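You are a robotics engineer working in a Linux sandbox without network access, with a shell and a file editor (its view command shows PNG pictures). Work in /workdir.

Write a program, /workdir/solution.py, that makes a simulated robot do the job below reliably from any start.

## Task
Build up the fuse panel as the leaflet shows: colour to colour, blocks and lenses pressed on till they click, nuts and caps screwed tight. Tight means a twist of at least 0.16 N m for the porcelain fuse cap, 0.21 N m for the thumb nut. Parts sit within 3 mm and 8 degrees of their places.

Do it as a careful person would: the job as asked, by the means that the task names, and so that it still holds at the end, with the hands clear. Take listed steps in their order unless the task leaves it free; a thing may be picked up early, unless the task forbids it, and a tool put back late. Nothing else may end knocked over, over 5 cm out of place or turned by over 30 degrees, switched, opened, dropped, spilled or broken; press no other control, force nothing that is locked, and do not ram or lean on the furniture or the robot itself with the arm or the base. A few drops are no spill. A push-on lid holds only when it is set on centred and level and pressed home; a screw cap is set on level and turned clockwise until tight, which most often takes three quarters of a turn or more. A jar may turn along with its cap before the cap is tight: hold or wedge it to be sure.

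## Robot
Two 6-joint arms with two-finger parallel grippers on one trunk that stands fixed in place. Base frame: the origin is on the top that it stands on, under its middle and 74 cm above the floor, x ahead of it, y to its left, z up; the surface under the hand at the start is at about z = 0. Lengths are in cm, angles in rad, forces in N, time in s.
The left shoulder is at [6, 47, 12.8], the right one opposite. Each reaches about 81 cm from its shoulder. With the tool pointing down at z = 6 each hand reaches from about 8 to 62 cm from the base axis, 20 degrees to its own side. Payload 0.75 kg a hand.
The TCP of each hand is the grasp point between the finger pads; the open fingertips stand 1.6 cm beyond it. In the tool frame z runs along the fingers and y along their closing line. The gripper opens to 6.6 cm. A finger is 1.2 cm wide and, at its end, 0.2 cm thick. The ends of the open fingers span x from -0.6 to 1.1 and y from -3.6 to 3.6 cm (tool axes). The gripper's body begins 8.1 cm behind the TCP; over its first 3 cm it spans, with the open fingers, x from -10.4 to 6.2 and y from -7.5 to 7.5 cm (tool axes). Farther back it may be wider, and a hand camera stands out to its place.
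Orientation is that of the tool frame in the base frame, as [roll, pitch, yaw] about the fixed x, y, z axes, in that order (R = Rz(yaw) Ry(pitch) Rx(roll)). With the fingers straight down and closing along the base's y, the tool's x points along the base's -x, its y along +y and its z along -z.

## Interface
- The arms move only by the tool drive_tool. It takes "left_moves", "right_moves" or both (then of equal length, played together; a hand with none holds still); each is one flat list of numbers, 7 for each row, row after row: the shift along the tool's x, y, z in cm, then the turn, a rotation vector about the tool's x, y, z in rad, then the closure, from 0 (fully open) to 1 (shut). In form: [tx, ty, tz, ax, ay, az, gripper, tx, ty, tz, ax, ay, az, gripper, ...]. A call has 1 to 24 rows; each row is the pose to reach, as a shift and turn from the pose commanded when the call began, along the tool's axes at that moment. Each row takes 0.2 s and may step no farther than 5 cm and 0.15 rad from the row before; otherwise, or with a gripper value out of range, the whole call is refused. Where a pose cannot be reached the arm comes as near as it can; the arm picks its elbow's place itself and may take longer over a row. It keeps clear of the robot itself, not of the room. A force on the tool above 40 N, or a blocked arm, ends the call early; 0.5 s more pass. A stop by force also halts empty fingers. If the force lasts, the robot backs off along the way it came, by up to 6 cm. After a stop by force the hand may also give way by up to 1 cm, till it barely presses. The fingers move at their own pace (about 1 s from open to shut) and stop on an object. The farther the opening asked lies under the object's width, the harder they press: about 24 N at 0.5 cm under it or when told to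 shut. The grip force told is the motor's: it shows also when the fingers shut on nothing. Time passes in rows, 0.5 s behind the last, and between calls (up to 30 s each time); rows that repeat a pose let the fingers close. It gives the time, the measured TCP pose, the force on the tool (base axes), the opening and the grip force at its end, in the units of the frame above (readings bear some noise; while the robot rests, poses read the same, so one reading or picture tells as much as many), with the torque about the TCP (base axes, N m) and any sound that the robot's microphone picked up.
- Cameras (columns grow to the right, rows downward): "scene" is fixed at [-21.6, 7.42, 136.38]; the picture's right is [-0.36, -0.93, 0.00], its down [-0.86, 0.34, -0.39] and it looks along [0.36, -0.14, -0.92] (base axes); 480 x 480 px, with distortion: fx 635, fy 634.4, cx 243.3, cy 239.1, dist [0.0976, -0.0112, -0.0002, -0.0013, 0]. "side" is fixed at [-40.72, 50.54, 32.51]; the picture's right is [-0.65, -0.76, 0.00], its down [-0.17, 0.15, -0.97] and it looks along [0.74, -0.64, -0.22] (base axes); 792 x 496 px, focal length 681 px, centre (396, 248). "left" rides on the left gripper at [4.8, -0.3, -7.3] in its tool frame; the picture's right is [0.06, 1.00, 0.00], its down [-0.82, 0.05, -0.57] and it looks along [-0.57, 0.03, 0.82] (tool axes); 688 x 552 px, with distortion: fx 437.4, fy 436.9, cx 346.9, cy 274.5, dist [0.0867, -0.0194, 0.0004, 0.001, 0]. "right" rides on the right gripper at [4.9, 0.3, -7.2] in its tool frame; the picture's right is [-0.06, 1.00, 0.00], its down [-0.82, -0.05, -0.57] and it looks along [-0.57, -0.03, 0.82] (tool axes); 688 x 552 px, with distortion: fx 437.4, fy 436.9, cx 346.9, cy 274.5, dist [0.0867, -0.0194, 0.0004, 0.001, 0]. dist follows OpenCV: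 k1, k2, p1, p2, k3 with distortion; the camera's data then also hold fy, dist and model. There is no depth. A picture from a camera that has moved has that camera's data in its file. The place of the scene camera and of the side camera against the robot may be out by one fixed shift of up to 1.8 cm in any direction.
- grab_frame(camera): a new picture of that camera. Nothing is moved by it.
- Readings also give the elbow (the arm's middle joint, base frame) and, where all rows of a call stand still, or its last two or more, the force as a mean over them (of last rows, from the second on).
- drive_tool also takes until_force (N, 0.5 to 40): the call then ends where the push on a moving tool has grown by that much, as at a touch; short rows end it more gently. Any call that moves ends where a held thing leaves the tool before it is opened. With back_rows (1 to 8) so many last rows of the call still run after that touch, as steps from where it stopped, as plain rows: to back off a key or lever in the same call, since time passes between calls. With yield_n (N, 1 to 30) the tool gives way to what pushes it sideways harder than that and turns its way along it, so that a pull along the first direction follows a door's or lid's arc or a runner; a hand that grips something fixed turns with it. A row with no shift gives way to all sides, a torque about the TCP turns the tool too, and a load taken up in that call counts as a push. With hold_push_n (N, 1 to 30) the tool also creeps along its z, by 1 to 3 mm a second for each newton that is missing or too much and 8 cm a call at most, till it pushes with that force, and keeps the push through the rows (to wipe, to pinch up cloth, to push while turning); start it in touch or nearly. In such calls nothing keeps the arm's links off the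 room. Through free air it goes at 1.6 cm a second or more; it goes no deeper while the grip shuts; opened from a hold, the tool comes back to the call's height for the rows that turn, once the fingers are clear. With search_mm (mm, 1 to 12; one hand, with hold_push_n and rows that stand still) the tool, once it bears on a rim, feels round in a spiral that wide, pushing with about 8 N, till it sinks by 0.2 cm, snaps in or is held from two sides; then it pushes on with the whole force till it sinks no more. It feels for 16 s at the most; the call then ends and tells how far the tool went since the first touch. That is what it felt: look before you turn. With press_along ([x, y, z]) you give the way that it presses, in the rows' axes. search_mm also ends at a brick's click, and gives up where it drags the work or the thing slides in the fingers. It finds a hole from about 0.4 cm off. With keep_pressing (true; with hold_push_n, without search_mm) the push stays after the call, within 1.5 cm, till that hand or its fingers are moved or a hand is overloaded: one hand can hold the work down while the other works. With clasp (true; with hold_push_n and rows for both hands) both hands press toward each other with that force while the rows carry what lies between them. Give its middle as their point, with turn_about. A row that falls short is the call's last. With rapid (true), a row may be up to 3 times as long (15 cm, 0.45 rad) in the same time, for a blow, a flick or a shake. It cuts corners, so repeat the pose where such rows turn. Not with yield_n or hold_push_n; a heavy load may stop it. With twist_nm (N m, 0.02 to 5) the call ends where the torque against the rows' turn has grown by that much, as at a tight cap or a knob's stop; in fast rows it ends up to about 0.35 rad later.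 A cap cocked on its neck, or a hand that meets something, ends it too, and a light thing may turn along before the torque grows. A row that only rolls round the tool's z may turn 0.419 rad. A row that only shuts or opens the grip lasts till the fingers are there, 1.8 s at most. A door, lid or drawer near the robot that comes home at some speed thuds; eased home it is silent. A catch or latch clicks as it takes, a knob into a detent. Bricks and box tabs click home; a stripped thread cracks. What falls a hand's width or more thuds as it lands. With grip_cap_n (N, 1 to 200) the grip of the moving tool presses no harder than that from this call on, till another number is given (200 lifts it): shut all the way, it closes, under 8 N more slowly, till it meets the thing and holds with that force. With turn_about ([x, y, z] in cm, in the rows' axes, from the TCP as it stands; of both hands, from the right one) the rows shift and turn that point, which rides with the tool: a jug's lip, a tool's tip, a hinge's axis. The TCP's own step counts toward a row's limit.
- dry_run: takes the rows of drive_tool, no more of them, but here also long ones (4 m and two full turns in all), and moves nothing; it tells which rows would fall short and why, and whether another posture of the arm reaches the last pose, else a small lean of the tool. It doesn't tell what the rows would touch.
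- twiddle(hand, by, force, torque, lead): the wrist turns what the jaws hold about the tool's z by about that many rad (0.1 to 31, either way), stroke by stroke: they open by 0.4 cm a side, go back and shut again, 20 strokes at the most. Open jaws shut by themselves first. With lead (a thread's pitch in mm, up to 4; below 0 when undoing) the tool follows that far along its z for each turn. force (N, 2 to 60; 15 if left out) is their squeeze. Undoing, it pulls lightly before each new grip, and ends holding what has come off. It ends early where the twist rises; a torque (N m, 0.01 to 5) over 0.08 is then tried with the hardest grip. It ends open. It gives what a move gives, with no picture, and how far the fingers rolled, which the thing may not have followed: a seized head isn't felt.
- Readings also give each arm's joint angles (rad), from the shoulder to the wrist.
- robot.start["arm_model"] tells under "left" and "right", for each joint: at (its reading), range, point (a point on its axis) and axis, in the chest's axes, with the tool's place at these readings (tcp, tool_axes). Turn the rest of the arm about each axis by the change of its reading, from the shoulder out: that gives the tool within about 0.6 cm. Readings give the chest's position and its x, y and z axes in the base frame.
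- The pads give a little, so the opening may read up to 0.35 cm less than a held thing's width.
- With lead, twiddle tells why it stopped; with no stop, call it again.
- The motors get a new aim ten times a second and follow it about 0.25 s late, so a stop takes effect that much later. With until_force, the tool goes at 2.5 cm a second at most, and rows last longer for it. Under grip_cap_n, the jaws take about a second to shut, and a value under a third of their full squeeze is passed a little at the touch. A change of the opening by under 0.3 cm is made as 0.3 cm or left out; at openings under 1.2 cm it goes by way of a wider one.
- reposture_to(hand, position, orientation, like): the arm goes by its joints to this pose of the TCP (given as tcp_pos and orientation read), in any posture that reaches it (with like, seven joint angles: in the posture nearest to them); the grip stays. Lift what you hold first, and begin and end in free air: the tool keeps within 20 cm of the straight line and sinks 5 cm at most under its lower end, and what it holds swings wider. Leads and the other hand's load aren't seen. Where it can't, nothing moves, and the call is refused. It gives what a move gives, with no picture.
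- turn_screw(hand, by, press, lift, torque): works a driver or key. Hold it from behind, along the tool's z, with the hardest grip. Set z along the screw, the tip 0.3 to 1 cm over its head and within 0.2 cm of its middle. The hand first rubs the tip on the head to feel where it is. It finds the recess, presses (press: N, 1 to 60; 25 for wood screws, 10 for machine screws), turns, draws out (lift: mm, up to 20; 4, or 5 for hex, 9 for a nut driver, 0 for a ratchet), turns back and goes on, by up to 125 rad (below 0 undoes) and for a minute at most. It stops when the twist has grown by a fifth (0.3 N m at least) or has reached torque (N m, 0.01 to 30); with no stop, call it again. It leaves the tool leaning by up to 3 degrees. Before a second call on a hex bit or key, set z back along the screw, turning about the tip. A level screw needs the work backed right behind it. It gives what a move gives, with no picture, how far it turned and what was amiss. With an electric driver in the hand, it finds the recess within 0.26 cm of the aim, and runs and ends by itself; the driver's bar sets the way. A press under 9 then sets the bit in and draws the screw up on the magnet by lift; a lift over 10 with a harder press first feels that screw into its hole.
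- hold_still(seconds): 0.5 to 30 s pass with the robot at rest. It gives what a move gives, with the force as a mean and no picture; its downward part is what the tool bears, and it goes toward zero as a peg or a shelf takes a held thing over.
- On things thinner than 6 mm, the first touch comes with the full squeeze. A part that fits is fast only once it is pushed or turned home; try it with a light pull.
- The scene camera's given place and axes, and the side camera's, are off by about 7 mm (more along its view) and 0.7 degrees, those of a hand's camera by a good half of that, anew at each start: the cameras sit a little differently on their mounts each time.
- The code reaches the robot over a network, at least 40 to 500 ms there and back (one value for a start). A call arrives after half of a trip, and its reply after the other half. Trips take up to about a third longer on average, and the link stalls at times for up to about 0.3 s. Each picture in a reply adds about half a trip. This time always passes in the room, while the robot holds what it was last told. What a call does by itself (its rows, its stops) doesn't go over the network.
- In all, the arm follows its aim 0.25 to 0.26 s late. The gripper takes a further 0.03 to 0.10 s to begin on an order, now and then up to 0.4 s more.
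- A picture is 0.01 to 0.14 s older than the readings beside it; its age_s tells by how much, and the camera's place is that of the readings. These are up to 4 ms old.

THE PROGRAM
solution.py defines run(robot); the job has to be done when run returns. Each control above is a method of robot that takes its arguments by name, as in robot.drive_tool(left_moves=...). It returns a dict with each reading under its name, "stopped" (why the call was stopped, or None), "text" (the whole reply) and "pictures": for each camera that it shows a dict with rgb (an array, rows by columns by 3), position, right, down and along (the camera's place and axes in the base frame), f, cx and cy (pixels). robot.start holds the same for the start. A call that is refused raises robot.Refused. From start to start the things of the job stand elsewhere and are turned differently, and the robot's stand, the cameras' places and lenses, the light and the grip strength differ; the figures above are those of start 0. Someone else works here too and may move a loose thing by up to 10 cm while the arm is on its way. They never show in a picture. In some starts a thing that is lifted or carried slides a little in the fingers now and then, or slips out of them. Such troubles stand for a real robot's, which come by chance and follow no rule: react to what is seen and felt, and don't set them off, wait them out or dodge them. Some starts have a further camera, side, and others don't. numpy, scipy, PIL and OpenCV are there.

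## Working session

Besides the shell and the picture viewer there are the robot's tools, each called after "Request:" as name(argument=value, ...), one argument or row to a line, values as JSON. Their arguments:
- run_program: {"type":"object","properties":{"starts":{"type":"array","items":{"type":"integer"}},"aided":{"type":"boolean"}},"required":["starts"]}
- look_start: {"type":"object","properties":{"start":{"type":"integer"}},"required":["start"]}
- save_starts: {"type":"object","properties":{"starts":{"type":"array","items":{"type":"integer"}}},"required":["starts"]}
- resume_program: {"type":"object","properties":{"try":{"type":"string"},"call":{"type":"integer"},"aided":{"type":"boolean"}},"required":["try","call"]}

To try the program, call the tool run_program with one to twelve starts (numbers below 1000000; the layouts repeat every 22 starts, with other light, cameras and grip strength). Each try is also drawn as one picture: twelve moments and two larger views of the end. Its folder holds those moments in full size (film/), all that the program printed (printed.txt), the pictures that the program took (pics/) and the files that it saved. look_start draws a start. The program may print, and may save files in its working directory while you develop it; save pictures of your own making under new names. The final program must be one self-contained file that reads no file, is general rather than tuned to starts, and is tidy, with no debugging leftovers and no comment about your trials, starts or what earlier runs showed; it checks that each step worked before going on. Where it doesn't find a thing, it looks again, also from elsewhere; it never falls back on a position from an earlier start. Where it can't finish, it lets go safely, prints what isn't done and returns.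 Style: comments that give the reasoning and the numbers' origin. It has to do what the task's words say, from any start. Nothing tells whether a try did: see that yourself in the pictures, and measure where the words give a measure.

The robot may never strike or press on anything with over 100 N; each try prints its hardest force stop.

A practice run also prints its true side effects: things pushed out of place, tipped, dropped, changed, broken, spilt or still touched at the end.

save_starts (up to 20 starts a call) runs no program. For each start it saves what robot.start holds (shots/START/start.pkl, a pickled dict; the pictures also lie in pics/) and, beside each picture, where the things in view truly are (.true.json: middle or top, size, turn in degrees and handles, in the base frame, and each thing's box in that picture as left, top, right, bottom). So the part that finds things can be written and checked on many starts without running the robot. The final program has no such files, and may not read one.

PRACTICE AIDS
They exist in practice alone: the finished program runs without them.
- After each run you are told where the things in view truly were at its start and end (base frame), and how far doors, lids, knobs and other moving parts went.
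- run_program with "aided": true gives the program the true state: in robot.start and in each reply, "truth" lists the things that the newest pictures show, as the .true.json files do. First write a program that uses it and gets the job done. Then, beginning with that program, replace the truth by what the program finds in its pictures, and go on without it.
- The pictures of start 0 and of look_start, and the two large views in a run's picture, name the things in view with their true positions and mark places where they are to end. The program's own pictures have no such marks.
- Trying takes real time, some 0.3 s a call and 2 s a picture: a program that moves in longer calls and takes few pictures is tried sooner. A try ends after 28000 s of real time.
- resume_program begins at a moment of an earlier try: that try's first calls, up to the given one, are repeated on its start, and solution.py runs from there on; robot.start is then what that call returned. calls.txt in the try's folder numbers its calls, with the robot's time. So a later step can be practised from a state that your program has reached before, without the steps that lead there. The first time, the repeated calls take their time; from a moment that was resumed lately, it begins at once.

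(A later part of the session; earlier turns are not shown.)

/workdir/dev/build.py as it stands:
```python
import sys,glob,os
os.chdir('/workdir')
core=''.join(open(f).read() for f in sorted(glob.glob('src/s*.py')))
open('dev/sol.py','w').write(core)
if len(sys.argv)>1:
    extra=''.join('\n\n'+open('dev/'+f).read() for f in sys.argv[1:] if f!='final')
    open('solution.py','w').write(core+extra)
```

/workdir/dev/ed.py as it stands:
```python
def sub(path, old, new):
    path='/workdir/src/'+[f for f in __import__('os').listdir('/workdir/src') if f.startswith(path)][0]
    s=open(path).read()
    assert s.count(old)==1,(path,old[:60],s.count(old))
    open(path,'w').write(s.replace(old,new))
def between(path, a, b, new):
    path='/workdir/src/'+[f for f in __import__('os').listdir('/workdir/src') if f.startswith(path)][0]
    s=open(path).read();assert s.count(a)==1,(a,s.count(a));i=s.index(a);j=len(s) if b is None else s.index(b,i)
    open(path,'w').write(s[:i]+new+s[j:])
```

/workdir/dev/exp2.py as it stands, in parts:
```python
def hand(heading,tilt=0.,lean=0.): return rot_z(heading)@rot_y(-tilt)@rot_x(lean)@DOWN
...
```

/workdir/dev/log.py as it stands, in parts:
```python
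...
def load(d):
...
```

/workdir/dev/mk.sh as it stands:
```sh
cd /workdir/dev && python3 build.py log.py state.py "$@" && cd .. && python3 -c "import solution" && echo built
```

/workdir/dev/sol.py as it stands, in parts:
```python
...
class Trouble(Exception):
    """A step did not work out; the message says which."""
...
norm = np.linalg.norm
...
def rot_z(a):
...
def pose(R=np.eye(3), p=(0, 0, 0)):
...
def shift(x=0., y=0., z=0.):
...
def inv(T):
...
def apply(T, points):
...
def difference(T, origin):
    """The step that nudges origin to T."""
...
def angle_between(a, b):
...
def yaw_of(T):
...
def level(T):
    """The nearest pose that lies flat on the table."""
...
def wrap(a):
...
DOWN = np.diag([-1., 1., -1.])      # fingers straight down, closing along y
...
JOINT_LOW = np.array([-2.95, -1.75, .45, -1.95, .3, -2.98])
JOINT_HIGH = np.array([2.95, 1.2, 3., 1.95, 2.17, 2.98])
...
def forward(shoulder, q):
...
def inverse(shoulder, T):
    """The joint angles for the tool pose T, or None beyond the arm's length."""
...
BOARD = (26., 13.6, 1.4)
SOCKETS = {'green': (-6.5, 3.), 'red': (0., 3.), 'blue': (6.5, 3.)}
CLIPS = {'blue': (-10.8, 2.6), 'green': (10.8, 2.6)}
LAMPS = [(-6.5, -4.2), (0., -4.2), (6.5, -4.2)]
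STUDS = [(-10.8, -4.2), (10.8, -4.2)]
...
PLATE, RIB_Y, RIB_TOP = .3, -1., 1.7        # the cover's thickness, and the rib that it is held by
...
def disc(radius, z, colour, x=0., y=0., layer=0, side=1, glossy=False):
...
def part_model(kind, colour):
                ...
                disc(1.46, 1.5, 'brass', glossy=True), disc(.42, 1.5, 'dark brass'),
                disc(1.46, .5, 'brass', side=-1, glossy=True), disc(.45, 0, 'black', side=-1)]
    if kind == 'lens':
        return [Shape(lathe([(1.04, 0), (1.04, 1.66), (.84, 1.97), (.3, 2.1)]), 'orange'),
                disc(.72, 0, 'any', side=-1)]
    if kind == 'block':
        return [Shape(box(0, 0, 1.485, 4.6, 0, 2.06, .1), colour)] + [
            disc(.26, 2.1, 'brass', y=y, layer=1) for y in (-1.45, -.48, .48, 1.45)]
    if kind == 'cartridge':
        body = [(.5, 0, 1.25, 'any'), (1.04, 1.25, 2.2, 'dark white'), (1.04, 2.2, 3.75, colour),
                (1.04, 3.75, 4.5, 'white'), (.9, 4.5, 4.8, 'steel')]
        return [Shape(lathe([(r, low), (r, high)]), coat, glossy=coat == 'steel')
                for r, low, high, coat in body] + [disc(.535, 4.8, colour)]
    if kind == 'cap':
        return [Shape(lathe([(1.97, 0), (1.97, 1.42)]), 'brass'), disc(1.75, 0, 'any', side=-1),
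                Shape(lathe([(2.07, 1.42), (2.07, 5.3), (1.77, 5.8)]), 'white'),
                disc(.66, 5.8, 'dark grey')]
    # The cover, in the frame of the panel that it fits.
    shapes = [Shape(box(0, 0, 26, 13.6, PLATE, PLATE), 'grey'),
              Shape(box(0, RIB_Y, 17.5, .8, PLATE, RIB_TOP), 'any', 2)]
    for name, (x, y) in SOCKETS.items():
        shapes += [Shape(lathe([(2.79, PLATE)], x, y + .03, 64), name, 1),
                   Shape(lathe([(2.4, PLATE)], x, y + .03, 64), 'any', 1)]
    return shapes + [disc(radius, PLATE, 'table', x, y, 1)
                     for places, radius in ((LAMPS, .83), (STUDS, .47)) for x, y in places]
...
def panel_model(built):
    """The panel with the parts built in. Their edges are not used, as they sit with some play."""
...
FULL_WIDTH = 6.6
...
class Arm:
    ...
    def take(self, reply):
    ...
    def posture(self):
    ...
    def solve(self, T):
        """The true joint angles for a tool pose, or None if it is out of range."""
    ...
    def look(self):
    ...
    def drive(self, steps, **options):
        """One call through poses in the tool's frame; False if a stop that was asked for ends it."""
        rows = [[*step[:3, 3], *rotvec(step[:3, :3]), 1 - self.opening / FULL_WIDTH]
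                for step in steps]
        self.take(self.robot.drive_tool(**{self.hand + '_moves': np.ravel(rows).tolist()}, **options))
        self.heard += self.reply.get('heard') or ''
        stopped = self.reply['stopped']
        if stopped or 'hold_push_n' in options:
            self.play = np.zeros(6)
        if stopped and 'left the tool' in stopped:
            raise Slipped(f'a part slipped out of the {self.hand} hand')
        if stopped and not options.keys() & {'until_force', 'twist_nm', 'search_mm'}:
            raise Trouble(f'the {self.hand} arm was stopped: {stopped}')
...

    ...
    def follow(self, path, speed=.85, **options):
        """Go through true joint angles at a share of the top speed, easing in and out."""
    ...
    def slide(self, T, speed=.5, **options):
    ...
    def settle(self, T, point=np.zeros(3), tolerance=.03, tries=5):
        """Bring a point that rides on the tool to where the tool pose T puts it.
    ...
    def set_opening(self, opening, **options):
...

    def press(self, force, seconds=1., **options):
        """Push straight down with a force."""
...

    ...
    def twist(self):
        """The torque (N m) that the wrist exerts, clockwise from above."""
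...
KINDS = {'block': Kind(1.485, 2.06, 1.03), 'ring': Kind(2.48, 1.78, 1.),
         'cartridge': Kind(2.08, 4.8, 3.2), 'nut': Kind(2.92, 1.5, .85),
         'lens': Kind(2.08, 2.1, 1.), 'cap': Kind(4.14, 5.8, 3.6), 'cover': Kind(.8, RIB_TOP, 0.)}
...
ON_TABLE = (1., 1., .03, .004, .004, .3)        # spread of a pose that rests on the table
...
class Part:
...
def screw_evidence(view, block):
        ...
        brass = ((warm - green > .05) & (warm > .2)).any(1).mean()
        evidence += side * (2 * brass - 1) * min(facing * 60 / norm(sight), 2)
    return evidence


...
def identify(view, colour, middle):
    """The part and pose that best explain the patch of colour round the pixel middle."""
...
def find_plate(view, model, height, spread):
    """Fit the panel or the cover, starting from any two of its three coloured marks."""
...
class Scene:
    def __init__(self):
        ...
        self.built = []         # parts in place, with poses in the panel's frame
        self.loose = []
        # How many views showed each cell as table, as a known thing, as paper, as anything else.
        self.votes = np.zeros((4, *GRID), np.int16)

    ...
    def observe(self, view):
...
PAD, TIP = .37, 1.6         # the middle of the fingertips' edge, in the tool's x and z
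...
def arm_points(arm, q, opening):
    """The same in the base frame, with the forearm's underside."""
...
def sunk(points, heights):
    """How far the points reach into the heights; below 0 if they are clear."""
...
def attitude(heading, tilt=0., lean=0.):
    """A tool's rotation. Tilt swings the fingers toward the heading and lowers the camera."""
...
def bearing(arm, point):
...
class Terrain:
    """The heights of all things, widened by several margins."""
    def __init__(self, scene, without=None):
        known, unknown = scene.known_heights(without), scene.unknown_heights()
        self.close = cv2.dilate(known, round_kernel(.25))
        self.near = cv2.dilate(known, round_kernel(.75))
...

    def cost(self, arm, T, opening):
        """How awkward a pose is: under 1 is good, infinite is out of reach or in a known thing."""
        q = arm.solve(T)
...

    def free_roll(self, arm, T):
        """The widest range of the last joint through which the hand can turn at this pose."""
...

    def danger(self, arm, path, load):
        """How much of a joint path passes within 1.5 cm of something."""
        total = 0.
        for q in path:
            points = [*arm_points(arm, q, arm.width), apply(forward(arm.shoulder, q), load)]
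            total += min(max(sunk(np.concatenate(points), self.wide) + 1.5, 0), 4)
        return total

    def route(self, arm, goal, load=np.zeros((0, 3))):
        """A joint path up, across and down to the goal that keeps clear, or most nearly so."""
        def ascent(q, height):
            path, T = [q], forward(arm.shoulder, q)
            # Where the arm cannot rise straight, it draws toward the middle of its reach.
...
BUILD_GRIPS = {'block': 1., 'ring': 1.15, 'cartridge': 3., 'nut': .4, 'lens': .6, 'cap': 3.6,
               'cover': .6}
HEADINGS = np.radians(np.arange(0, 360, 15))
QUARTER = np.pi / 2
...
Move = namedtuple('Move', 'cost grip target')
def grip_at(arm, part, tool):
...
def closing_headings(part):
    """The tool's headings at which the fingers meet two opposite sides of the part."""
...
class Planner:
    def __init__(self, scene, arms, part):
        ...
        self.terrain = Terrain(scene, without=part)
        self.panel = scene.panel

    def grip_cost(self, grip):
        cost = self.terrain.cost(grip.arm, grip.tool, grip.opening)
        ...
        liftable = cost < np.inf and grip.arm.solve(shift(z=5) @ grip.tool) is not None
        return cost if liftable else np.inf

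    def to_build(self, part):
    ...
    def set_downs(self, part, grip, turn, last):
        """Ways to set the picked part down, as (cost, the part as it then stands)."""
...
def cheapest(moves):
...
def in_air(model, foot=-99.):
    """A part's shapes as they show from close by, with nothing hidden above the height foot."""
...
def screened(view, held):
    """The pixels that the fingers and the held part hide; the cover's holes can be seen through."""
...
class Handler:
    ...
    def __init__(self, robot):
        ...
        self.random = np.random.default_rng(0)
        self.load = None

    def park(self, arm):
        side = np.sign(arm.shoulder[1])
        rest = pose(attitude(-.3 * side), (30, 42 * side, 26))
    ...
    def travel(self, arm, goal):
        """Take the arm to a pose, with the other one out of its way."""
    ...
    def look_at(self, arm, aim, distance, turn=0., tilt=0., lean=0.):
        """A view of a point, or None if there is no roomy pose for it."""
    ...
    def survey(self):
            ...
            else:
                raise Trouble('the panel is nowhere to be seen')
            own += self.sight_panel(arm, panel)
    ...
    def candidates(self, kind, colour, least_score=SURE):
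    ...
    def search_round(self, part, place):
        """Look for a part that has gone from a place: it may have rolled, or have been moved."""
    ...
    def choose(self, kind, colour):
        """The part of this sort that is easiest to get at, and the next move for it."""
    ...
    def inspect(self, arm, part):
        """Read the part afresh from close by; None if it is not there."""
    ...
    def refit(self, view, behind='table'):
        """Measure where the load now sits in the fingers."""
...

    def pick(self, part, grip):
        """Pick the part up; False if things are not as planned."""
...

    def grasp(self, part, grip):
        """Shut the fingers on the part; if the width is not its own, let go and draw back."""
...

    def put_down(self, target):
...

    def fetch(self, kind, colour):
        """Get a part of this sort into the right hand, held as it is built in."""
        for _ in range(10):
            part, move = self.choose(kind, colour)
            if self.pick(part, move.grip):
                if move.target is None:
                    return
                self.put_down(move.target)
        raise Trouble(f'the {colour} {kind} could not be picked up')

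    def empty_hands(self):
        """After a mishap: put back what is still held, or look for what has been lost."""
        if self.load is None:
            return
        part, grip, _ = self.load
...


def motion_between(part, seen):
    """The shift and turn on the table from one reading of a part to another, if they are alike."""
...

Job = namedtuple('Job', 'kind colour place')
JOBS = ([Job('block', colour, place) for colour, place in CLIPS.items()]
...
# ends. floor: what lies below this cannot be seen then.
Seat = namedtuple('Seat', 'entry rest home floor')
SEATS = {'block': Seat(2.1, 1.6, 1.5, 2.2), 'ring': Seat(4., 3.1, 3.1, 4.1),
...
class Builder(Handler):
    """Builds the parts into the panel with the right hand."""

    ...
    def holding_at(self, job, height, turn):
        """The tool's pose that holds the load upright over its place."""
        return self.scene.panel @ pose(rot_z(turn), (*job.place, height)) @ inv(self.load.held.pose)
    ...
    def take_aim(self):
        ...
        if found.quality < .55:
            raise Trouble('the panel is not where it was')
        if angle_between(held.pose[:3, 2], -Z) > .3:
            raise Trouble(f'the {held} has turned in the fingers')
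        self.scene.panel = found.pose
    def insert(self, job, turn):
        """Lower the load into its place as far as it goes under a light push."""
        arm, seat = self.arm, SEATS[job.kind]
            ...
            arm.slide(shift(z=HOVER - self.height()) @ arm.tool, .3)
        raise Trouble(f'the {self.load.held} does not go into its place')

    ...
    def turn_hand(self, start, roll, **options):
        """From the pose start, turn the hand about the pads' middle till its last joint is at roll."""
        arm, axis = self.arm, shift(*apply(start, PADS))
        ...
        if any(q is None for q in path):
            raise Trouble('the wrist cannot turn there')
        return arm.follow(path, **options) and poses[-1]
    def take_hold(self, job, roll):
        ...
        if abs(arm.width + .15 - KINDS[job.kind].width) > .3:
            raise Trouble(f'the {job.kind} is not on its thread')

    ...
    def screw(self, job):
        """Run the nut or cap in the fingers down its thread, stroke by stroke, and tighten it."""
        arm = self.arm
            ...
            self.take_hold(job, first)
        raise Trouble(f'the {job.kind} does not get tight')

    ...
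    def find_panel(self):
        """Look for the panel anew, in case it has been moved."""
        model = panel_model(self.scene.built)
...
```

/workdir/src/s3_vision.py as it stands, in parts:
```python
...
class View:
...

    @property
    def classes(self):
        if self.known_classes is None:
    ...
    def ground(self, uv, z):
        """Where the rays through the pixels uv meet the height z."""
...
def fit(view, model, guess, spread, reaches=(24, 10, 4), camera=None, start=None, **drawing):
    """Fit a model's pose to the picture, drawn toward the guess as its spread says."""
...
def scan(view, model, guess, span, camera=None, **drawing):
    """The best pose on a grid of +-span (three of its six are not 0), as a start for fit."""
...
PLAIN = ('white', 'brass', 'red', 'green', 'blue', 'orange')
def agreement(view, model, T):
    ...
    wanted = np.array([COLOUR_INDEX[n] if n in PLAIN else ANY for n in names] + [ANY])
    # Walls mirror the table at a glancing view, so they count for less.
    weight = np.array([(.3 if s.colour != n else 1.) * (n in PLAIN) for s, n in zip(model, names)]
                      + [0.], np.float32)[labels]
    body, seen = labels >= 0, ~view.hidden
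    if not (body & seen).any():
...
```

```bash
cd /workdir/dev; cat > /tmp/e2.py <<'EOF'
import sys;sys.path.insert(0,'/workdir/dev')
from ed import *
# --- models / vision
sub('s2',"""                disc(.66, 5.8, 'dark grey')]""","""                disc(1.77, 5.8, 'white'), disc(.66, 5.8, 'dark grey')]""")
sub('s3','''    # Walls mirror the table at a glancing view, so they count for less.
    weight = np.array([(.3 if s.colour != n else 1.) * (n in PLAIN) for s, n in zip(model, names)]
                      + [0.], np.float32)[labels]
''','''    # Walls, and flat faces that stand on edge, take on the table's colour, so they count for less.
    on_edge = [s.facing is not None and abs(T[2, :3] @ s.facing) < .5 for s in model]
    weight = np.array([(.1 if edge else .3 if s.colour != n else 1.) * (n in PLAIN)
                       for s, n, edge in zip(model, names, on_edge)] + [0.], np.float32)[labels]
''')
sub('s5','''        evidence += side * (2 * brass - 1) * min(facing * 60 / norm(sight), 2)
''','''        if brass > .5 or norm(sight) < 38:      # from farther off they may be too small to show
            evidence += side * (2 * brass - 1) * min(facing * 60 / norm(sight), 2)
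''')
# --- arm
sub('s4','''        self.take(self.robot.drive_tool(**{self.hand + '_moves': np.ravel(rows).tolist()}, **options))
''','''        try:
            self.take(self.robot.drive_tool(**{self.hand + '_moves': np.ravel(rows).tolist()},
                                            **options))
        except self.robot.Refused as refusal:
            raise Trouble(f'a move of the {self.hand} arm was refused: {refusal}') from None
''')
between('s4','    def press(self','    @property\n    def twist','''    def press(self, force, seconds=1., aside=np.zeros(3), **options):
        """Push straight down with a force, and shift the command sideways meanwhile."""
        R = self.tool[:3, :3]
        return self.drive([shift(*aside @ R)] * round(seconds * 5), hold_push_n=force,
                          press_along=(-R[2]).tolist(), **options)

''')
# --- scene: grips that failed
sub('s6','''        self.loose = []
''','''        self.loose = []
        self.failed_grips = []  # tool poses at which a part could not be picked up
''')
sub('s7','''        self.panel = scene.panel

''','''        self.panel, self.failed_grips = scene.panel, scene.failed_grips

''')
sub('s7','''        return cost if liftable else np.inf
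''','''        failures = sum(norm(difference(grip.tool, tool) * [1, 1, 1, 6, 6, 6]) < 2.5
                       for tool in self.failed_grips)
        return cost + 2 * failures if liftable else np.inf
''')
# --- routes stay above anything that may have been moved
sub('s7','''    def danger(self, arm, path, load):
        """How much of a joint path passes within 1.5 cm of something."""
        total = 0.
        for q in path:
            points = [*arm_points(arm, q, arm.width), apply(forward(arm.shoulder, q), load)]
            total += min(max(sunk(np.concatenate(points), self.wide) + 1.5, 0), 4)
        return total
''','''    def danger(self, arm, path, load):
        """How much of a joint path passes within 1.5 cm of something, or lower than a cap is tall.

        A part may have been moved to any place that was seen free.
        """
        total = 0.
        for q in path:
            points = np.concatenate([*arm_points(arm, q, arm.width),
                                     apply(forward(arm.shoulder, q), load)])
            total += np.clip(max(sunk(points, self.wide) + 1.5, 6.3 - points[:, 2].min()), 0, 4)
        return total
''')
# --- handling
between('s8','    def pick(self, part, grip):','    def grasp(self','''    def look_ahead(self, part, move, checked):
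        """Look at one thing that a move relies on and that is not yet checked; False if there is none.

        Things may have been moved to where a tilted hand's body comes low, or
        to where the part is to be set down.
        """
        arm, wishes = move.grip.arm, []
        if part.kind == 'block' and part.screws < 1.5:
            across = np.arctan2(*part.pose[1::-1, 2]) - bearing(arm, part.waist)
            wishes.append((part.waist, 22, wrap(2 * across) / 2, .3))
        tools = [move.grip.tool] * int(move.grip.tool[2, 2] > -.97)
        tools += [move.target.pose @ inv(move.grip.held)] if move.target else []
        for tool in tools:
            points = np.concatenate(arm_points(arm, arm.solve(tool), move.grip.opening))
            low = points[points[:, 2] < 6.5] * [1, 1, 0]
            wishes.append(((low.min(0) + low.max(0)) / 2, 30))
        for aim, distance, *attitudes in wishes:
            if all(norm(aim - other) > 5 or distance != far for other, far in checked):
                checked.append((aim, distance))
                view = self.look_at(arm, aim, distance, *attitudes)
                if view is not None:
                    self.scene.observe(view)
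                return True
        return False

    def approach(self, arm, tool):
        """Bring the open fingers round a part, stopping at anything in their way."""
        for goal, speed in ((tool @ shift(z=-1.2), .5), (tool, .25)):
            if not arm.slide(goal, speed, until_force=14) and norm((arm.tool - tool)[:3, 3]) > .6:
                raise Trouble(f'something is in the way of the {arm.hand} hand')
        arm.settle(tool, TIP * Z, .12, 2)

    def pick(self, part, grip):
        """Pick the part up; False if things are not as planned."""
        arm = grip.arm
        arm.opening = grip.opening
        self.travel(arm, grip.tool @ shift(z=-grip.back))
        known = len(self.candidates(part.kind, part.colour))
        seen = self.inspect(arm, part)
        self.scene.failed_grips.append(grip.tool)       # until it has worked
        if len(self.candidates(part.kind, part.colour)) < known:
            self.search_round(part, part.waist)
            return False
        change = seen and motion_between(part, seen)
        if change is None or norm(seen.waist - part.waist) > 1.2:
            return False
        tool = change @ grip.tool
        if Terrain(self.scene, without=seen).blocked(arm, tool, grip.opening):
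            return False
        self.approach(arm, tool)
        if not self.grasp(replace(seen, pose=change @ part.pose), grip._replace(tool=tool)):
            self.inspect(arm, seen)
            return False
        self.scene.loose.remove(seen)
        self.scene.failed_grips.pop()
        arm.slide(shift(z=3.5) @ tool)
        self.refit(arm.look())
        return True

''')
sub('s7','''    def cost(self, arm, T, opening):
''','''    def blocked(self, arm, T, opening):
        """Whether a pose is out of reach, or well inside a known thing."""
        q = arm.solve(T)
        return q is None or sunk(np.concatenate(arm_points(arm, q, opening)), self.known) > .3

    def cost(self, arm, T, opening):
''')
sub('s7','''        self.close = cv2''','''        self.known = known
        self.close = cv2''')
sub('s8','''        self.load = None
        arm.slide(planned @ shift(z=-grip.back), .4)
''','''        self.load = None
        self.scene.loose.append(standing)
        arm.slide(planned @ shift(z=-grip.back), .4)
''')
between('s8','    def fetch(self','    def empty_hands','''    def fetch(self, kind, colour):
        """Get a part of this sort into the right hand, held as it is built in."""
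        checked = []
        for _ in range(8):
            part, move = self.choose(kind, colour)
            while self.look_ahead(part, move, checked):
                part, move = self.choose(kind, colour)
            if self.pick(part, move.grip):
                if move.target is None:
                    return
                self.put_down(move.target)
        raise Trouble(f'the {colour} {kind} could not be picked up')

''')
EOF
python3 /tmp/e2.py
cat > ../src/s9_building.py <<'EOF'


# ---------------------------------------------------------------- building

Job = namedtuple('Job', 'kind colour place')
JOBS = ([Job('block', colour, place) for colour, place in CLIPS.items()]
        + [Job(kind, colour, place) for kind in ('ring', 'cartridge')
           for colour, place in SOCKETS.items()]
        + [Job('cover', 'grey', (0., 0.))]
        + [Job('nut', 'brass', place) for place in STUDS]
        + [Job('lens', 'orange', place) for place in LAMPS]
        + [Job('cap', 'white', place) for place in SOCKETS.values()])

# Heights of a part's underside above the table. entry: where it strikes if it
# is off its place. rest: how far it goes in under a light push. home: where it
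# ends. floor: what lies below this cannot be seen then.
Seat = namedtuple('Seat', 'entry rest home floor')
SEATS = {'block': Seat(2.1, 1.6, 1.5, 2.2), 'ring': Seat(4., 3.1, 3.1, 4.1),
         'cartridge': Seat(4.9, 4.1, 3.5, 5.), 'cover': Seat(5.96, 4., 4., 4.),
         'nut': Seat(5.96, 5.1, 4.35, 4.4), 'lens': Seat(5.49, 4.65, 4.5, 4.6),
         'cap': Seat(4.5, 3.97, 3.05, 4.5)}
CLICKING = ('block', 'lens')
HOVER = 9.3     # a held part's underside clears the cartridges and the caps
# tips: the fingertips' height while they turn it. angle: how far it turns from
# the thread's start until it is tight. twist: the twist that the task asks for.
Thread = namedtuple('Thread', 'tips angle twist')
THREADS = {'nut': Thread(4.8, 38., .21), 'cap': Thread(7.1, 18.8, .16)}
WRIST_FRICTION = .08        # N m; it shows in the wrist's reading
PADS = np.array([.32, 0, TIP])      # where the pads hold a knurl by the whole of its flats
NEARLY = (.3, .3, .2, .004, .004, .02)      # spread of the panel's pose as the hand sees it
TRIES = 7


def clearance(kind):
    """The opening that frees a part in the panel. A block has a socket right beside it."""
    return KINDS[kind].width + (.8 if kind == 'block' else 1.4)


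def at_home(job):
    return Part(job.kind, job.colour, shift(*job.place, SEATS[job.kind].home))


def sits_well(job, part):
    """Whether a part, as measured, is within the task's 3 mm and 8 degrees of its place."""
    step = difference(part.pose, at_home(job).pose)
    return norm(step[:2]) < .3 and step[2] < .3 and norm(step[3:5]) < .11


def seen_in_place(view, panel, job):
    """The part as the view shows it in its place, in the panel's frame."""
    part, seat = at_home(job), SEATS[job.kind]
    model, guess = in_air(part.model, seat.floor - seat.home), panel @ part.pose
    lean = .15 if job.kind == 'cartridge' else .03      # only a cartridge has room to lean
    drawing = dict(behind='any', spacing=4)
    spread = (.12, .12, .4, lean, lean, .02)
    raised = shift(z=.5) @ guess
    other = scan(view, model, raised, np.array([0, 0, .6, 2 * lean, 2 * lean, 0]), behind='any')
    home = fit(view, model, guess, spread, (10, 6, 4), **drawing)
    off = fit(view, model, guess, spread, (10, 6, 4), start=other, **drawing)
    found = off if off.quality > home.quality + .05 else home
    return replace(part, pose=inv(panel) @ found.pose, score=found.quality)


class Builder(Handler):
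    """Builds the parts into the panel with the right hand."""

    def __init__(self, robot):
        super().__init__(robot)
        self.arm = self.arms['right']

    def holding_at(self, job, height, turn):
        """The tool's pose that holds the load upright over its place."""
        return self.scene.panel @ pose(rot_z(turn), (*job.place, height)) @ inv(self.load.held.pose)

    def load_place(self):
        """The middle of the load's underside, in the panel's frame."""
        return (inv(self.scene.panel) @ self.arm.tool @ self.load.held.pose)[:3, 3]

    def awkwardness(self, terrain, T, opening):
        """The cost of a pose over the panel; it is less if the camera faces the panel's middle."""
        in_view = -T[:3, 0] @ (self.scene.panel[:3, 3] - T[:3, 3])
        return terrain.cost(self.arm, T, opening) - .05 * in_view

    def best_turn(self, job):
        """The load's turn on the panel that leaves the arm most room."""
        terrain, arm, seat = Terrain(self.scene), self.arm, SEATS[job.kind]
        first, last = JOINT_LOW[5], JOINT_HIGH[5]
        if job.kind in THREADS:
            first, last = terrain.free_roll(arm, self.holding_at(job, seat.home, 0))

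        def cost(turn):
            low = arm.solve(self.holding_at(job, seat.home, turn))
            if low is None:
                return np.inf
            wished = first + 1 if job.kind in THREADS else 0
            return (self.awkwardness(terrain, self.holding_at(job, HOVER, turn), arm.width)
                    + .3 * abs(low[5] - wished) + 5 * (not first < low[5] < last))

        return min({'cover': [0], 'block': [0, np.pi]}.get(job.kind, HEADINGS), key=cost)

    def locate_panel(self, view, hidden=None):
        """Refine the panel's pose as this posture sees it, so that the arm's errors cancel."""
        found = fit(view, panel_model(self.scene.built), level(self.scene.panel), NEARLY, (16, 8, 4),
                    hidden=hidden, spacing=4)
        if found.quality > .55:
            self.scene.panel = found.pose
        return found.quality > .55

    def take_aim(self):
        """Measure the load and the panel in one picture."""
        view = self.arm.look()
        held = self.refit(view, 'any')
        if angle_between(held.pose[:3, 2], -Z) > .3:
            raise Trouble(f'the {held} has turned in the fingers')
        if not self.locate_panel(view, screened(view, held)):
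            raise Trouble('the panel is not where it was')

    def has_entered(self, job):
        seat, place = SEATS[job.kind], self.load_place()
        return norm(place[:2] - job.place) < .6 and place[2] < (seat.entry + seat.rest) / 2

    def insert(self, job):
        """Lower the load into its place as far as it goes under a light push."""
        arm, seat, turn = self.arm, SEATS[job.kind], self.best_turn(job)
        self.travel(arm, self.holding_at(job, HOVER, turn))
        for _ in range(3):
            self.take_aim()
            arm.heard = ''
            above = self.holding_at(job, seat.entry + .3, turn)
            if arm.slide(above, .3, until_force=12):
                arm.settle(above, self.load.held.pose[:3, 3], .05)
                arm.slide(self.holding_at(job, seat.rest - .2, turn), .2, until_force=8)
            if not self.has_entered(job) and self.load_place()[2] < seat.entry + .5:
                if arm.press(9, search_mm=4):
                    # The search leaves the command aside; a stop by force puts it back on the hand.
                    arm.drive([shift(z=.3)], until_force=1)
            if self.has_entered(job) or 'snap' in arm.heard:
                return
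            arm.slide(shift(z=HOVER - self.load_place()[2]) @ arm.tool, .3)
        raise Trouble(f'the {self.load.held} does not go into its place')

    def press_home(self, job):
        """Press the load home, no harder than it takes; whether it has got there.

        Under a push the soft arm bends aside, by up to 0.6 mm for each newton,
        so it is steered back at each step.
        """
        arm, start = self.arm, self.arm.tool
        heights, steered = [self.load_place()[2]] * 2, np.zeros(3)

        def is_home():
            if job.kind in CLICKING:
                return 'snap' in arm.heard
            return heights[-1] < SEATS[job.kind].home + .2 and heights[-2] - heights[-1] < .1

        for force in range(10, 32, 3):
            if is_home():
                break
            aside = np.clip(apply(start, PADS) - apply(arm.tool, PADS), -.4, .4) * [1, 1, 0]
            arm.press(force, 1.2, aside)
            steered += aside
            heights.append(self.load_place()[2])
        arm.press(1.5, 1., -steered)
        if job.kind == 'cartridge':     # it stays leaning as it is let go
            arm.settle(shift(z=arm.tool[2, 3] - start[2, 3]) @ start, PADS, .08, 3)
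        return is_home()

    def let_go(self, kind):
        self.load = None
        self.arm.set_opening(clearance(kind))

    def turn_hand(self, start, roll, speed, **options):
        """From the pose start, turn the hand about the pads' middle till its last joint is at roll."""
        arm, axis = self.arm, shift(*apply(start, PADS))
        angle = roll - inverse(arm.shoulder, start)[5]
        poses = [axis @ pose(rot_z(-part)) @ inv(axis) @ start
                 for part in np.linspace(0, angle, int(10 * abs(angle)) + 2)]
        path = [arm.solve(T) for T in poses]
        if any(q is None for q in path):
            raise Trouble('the wrist cannot turn there')
        return arm.follow(path, speed, **options) and poses[-1]

    def regrip(self, job, roll):
        """Let go of a nut or cap, turn the open hand back, and shut the fingers on it again."""
        arm = self.arm
        with suppress(Slipped):
            arm.press(1.5)      # takes off the push, so that the arm does not jump
        self.let_go(job.kind)
        R = attitude(yaw_of(arm.tool @ pose(DOWN)))
        tips = apply(self.scene.panel, [*job.place, THREADS[job.kind].tips])
        arm.settle(self.turn_hand(pose(R, tips - R @ PADS), roll, .95), PADS, .08, 3)
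        arm.set_opening(0)
        if abs(arm.width + .15 - KINDS[job.kind].width) > .3:
            raise Trouble(f'the {job.kind} is not on its thread')

    def tighten(self, job, margin):
        """Turn on in small steps; whether the twist has come up to margin times what is asked."""
        arm, twists = self.arm, [0.]
        wanted = margin * THREADS[job.kind].twist + WRIST_FRICTION
        for _ in range(36):
            # A cap gains 0.5 N m in a whole step; a nut's thread and the pads yield far more.
            angle = .008 if job.kind == 'cap' and twists[-1] > .15 else .025
            arm.drive([shift(*PADS) @ pose(rot_z(angle)) @ shift(*-PADS)] * 2)
            twists.append(arm.twist)
            # Once the knurl is squeezed out to the pads' edge, a sideways push passes for twist.
            aside = apply(inv(self.scene.panel) @ arm.tool, PADS)[:2] - job.place
            if norm(aside) > .42 or arm.width < KINDS[job.kind].width - .32:
                return False
            if min(twists[-2:]) > wanted - .03 and np.mean(twists[-2:]) > wanted:
                return True
        return False

    def screw(self, job, again):
        """Run the nut or cap in the fingers down its thread, stroke by stroke, and tighten it."""
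        arm, thread = self.arm, THREADS[job.kind]
        first, last = Terrain(self.scene).free_roll(arm, arm.tool)
        if again and self.load_place()[2] > SEATS[job.kind].home + .3:
            with suppress(Slipped):     # in case it sits cocked
                self.turn_hand(arm.tool, first, .5, hold_push_n=3)
        turned, margin = 0., 1.5
        while turned < thread.angle + 25:
            begin = arm.posture[5]
            # A stop takes effect late, so the hand goes slowly where the thread may end.
            gently = again or turned + last - begin > thread.angle - 2
            # The report of a slip also comes when the pads ride over the knurl's corners.
            with suppress(Slipped):
                if self.turn_hand(arm.tool, last, .3 if gently else .85, hold_push_n=3,
                                  twist_nm=.12) is False:
                    if arm.posture[5] > last - 1:
                        turned += arm.posture[5] - begin
                        self.regrip(job, max(first, last - 1.5))
                        begin = arm.posture[5]
                    # A weak grip may not pass on the whole margin.
                    margin = max(margin - .05, 1.2)
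                    if self.tighten(job, margin):
                        return True
            turned += max(arm.posture[5] - begin, 1)
            self.regrip(job, first)
        raise Trouble(f'the {job.kind} does not get tight')

    def fasten(self, job, again=False):
        """Make the load fast in its place and leave it there; whether it felt right."""
        try:
            return self.screw(job, again) if job.kind in THREADS else self.press_home(job) or again
        finally:
            self.leave(job)

    def leave(self, job):
        """Open the fingers before anything else, lest they lift the panel, and draw back."""
        self.let_go(job.kind)
        self.scene.built[JOBS.index(job):] = [at_home(job)]
        self.arm.slide(shift(z=4.5) @ self.arm.tool, .3)

    def install(self, job):
        try:
            self.insert(job)
        except Trouble:
            if self.has_entered(job):
                self.leave(job)
            raise
        return self.fasten(job)

    def poses_over(self, job, height, opening, axis=Z):
        """Poses with the fingertips at a height over a place, the best first.

        If the part's axis leans, the fingers are to close the way that it leans.
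        """
        terrain, panel = Terrain(self.scene), self.scene.panel
        point = apply(panel, np.r_[job.place, height] + [0, RIB_Y * (job.kind == 'cover'), 0])
        headings = HEADINGS
        if job.kind in ('block', 'cover'):
            headings = yaw_of(panel) + QUARTER * (job.kind == 'block') + np.array([0, np.pi])
        options = []
        for R in map(attitude, headings):
            T = pose(R, point - R @ PADS)
            if self.arm.solve(T) is not None:
                cost = self.awkwardness(terrain, shift(z=max(HOVER + 1 - height, 0)) @ T, opening)
                options.append((cost + 10 * abs(R[:, 0] @ axis)
                                + .2 * abs(self.arm.solve(T)[5] - self.arm.posture[5]), T))
        return [T for cost, T in sorted(options, key=lambda option: option[0]) if cost < np.inf]

    def find_seated(self, job):
        """The part as it sits in its place, from up to three sides; None if it is not there."""
        index, home = JOBS.index(job), at_home(job)
        self.scene.built[index:] = [home]
        poses, readings = self.poses_over(job, home.points[:, 2].max() + 2.5, clearance(job.kind)), []
        while poses and len(readings) < 3:
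            self.travel(self.arm, poses[0])
            view = self.arm.look()
            self.locate_panel(view)
            readings.append(seen_in_place(view, self.scene.panel, job))
            if readings[-1].score > .48 and sits_well(job, readings[-1]):
                return readings[-1]
            poses = [T for T in poses if angle_between(T[:3, 0], poses[0][:3, 0]) > 1]
        best = max(readings, key=lambda part: part.score, default=None)
        if best is not None and best.score > .4 and norm(best.pose[:2, 3] - job.place) < .5:
            return best
        del self.scene.built[index:]
        return None

    def take_again(self, job, part):
        """Take hold of a part that is in its place, but is not home or leans."""
        arm, panel, height = self.arm, self.scene.panel, part.pose[2, 3]
        axis = (panel @ part.pose)[:3, 2]
        arm.opening = min(clearance(job.kind) + 8 * norm(axis[:2]), FULL_WIDTH)
        poses = self.poses_over(job, height + BUILD_GRIPS[job.kind], arm.opening, axis)
        if not poses:
            raise Trouble(f'there is no room to take the {part} again')
        upright = replace(part, pose=panel @ shift(*job.place, height))
        grip = grip_at(arm, upright, poses[0])._replace(opening=arm.opening)
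        self.travel(arm, grip.tool @ shift(z=-grip.back))
        self.approach(arm, grip.tool)
        if not self.grasp(upright, grip):
            raise Trouble(f'the {part} is not in its place')

    def find_panel(self):
        """Look for the panel anew, in case it has been moved."""
        model = panel_model(self.scene.built)
        for turn in (0, 1, -1, 2, -2):
            view = self.look_at(self.arm, self.scene.panel[:3, 3], 30, turn)
            covered = any(part.kind == 'cover' for part in self.scene.built)
            found = view and (find_plate(view, model, 4.3 if covered else 2.5, ON_TABLE)
                              or fit(view, model, level(self.scene.panel), ON_TABLE))
            if found and found.quality > .6:
                self.scene.panel = level(found.pose)
                return
        raise Trouble('the panel is nowhere to be seen')

    def find_stray(self, colour):
        """A part of this colour that lies on the panel, placed by sight lines from several sides."""
        lines = []
        for turn in (0, 1.3, -1.3, 2.6):
            view = self.look_at(self.arm, self.scene.panel[:3, 3] + 3 * Z, 27, turn)
            middle = view and self.scene.stray_patch(view, colour)
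            if middle is not None:
                way = view.ground(middle, 0) - view.camera[:3, 3]
                lines.append((view, middle, np.eye(3) - np.outer(way, way) / (way @ way)))
        for some in (*combinations(lines, 3), *combinations(lines, 2)):
            across = np.concatenate([plane for _, _, plane in some])
            eyes = np.concatenate([plane @ view.camera[:3, 3] for view, _, plane in some])
            point = np.linalg.lstsq(across, eyes, rcond=None)[0]
            if abs(across @ point - eyes).max() < .6 and 1.8 < point[2] < 8:
                # It is read as if the table lay just under it.
                view, middle, _ = some[0]
                floor = shift(z=max(point[2] - 1.5, BOARD[2]))
                view.camera = inv(floor) @ view.camera
                part = identify(view, colour, middle)
                return part and replace(part, pose=floor @ part.pose)
        return None

    def salvage(self, job):
        """If a small part has fallen on the panel, take it back to the table."""
        part = None if job.kind in ('cap', 'cover') else self.find_stray(job.colour)
        if part is None:
            return
        arm, planner, moves = self.arm, Planner(self.scene, self.arms, None), []
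        for heading, depth in product(closing_headings(part), (.6, .2, -.2)):
            R = attitude(heading)
            grip = grip_at(arm, part, pose(R, part.waist - R @ [PAD, 0, TIP - depth]))
            moves.append(Move(planner.grip_cost(grip) - depth + .2 * grip.span, grip, None))
        move = cheapest(moves)
        target = move and next(planner.set_downs(part, move.grip, 0, False), None)
        if target is None:
            raise Trouble(f'the {part} lies on the panel, out of reach')
        grip = move.grip
        self.scene.failed_grips.append(grip.tool)
        arm.opening = grip.opening
        self.travel(arm, grip.tool @ shift(z=-grip.back))
        arm.slide(grip.tool, .3, until_force=10)
        if not self.grasp(part, grip, tolerance=1.):
            raise Trouble(f'the {part} could not be taken off the panel')
        self.load = self.load._replace(part=target[1])
        if not arm.slide(shift(z=4.5) @ arm.tool, .3, until_force=12):
            self.let_go(job.kind)
            raise Trouble(f'the {part} is stuck on the panel')
        self.put_down(target[1])

    def build(self, job):
        """Build one part in, and see that it sits well. After a mishap, go on from what is seen."""
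        fast = False
        for attempt in range(TRIES):
            try:
                part = None
                if attempt:
                    lost = self.empty_hands()
                    self.find_panel()
                    part = self.find_seated(job)
                    if part is None and (lost or not self.candidates(job.kind, job.colour)
                                         or attempt > 1):
                        self.salvage(job)
                if part is None or not (fast and sits_well(job, part)):
                    fast = False
                    if part is None:
                        self.fetch(job.kind, job.colour)
                        fast = self.install(job)
                    else:
                        self.take_again(job, part)
                        fast = self.fasten(job, again=True)
                    part = self.find_seated(job)
                if not (part and fast and sits_well(job, part)):
                    raise Trouble(f'the {job.colour} {job.kind} is not home in its place')
                return
            except Trouble:
                if attempt == TRIES - 1:
                    raise
EOF
```

```text
(no output)
```

```bash
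cd /workdir; ls; ls src dev; wc -l src/*; cat build.py; cat dev/mk.sh dev/ed.py
```

```text
dev
pics
runs
shots
solution.py
src
start0
states
v
dev:
a1.py
a2.py
a3.py
a4.py
a5.py
a6.py
a7.py
b1.py
b2.py
ba.py
ba2.py
build.py
c1.py
c2.py
c3.py
c4.py
c5.py
c6.py
c7.py
c8.py
d1.py
d2.py
d3.py
d4.py
data.py
e1.py
ed.py
exp1.py
exp2.py
exp3.py
exp4.py
exp5.py
exp5b.py
exp6.py
exp7.py
f1.py
f2.py
f3.py
f4.py
f5.py
f6.py
f7.py
fing.pkl
g.pkl
g1.py
g10.py
g2.pkl
g2.py
g3.py
g4.py
g5.py
g6.py
g7.py
g8.py
g9.py
geo.py
h1.py
i1.py
i2.py
i3.py
i4.py
i5.py
i6.py
i7.py
j1.py
kin.py
log.py
mk.sh
mont.py
obs.pkl
parts.pkl
rp.py
says.py
sol.py
sol_old.py
state.py
vis0.py

src:
s1_geometry.py
s2_models.py
s3_vision.py
s4_arm.py
s5_parts.py
s6_scene.py
s7_motion.py
s8_handling.py
s9_building.py
   172 src/s1_geometry.py
   155 src/s2_models.py
   334 src/s3_vision.py
   231 src/s4_arm.py
   206 src/s5_parts.py
   129 src/s6_scene.py
   321 src/s7_motion.py
   328 src/s8_handling.py
   405 src/s9_building.py
  2281 total
cd /workdir/dev && python3 build.py log.py state.py "$@" && cd .. && python3 -c "import solution" && echo built
def sub(path, old, new):
    path='/workdir/src/'+[f for f in __import__('os').listdir('/workdir/src') if f.startswith(path)][0]
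    s=open(path).read()
    assert s.count(old)==1,(path,old[:60],s.count(old))
    open(path,'w').write(s.replace(old,new))
def between(path, a, b, new):
    path='/workdir/src/'+[f for f in __import__('os').listdir('/workdir/src') if f.startswith(path)][0]
    s=open(path).read();assert s.count(a)==1,(a,s.count(a));i=s.index(a);j=len(s) if b is None else s.index(b,i)
    open(path,'w').write(s[:i]+new+s[j:])cat: build.py: No such file or directory
```

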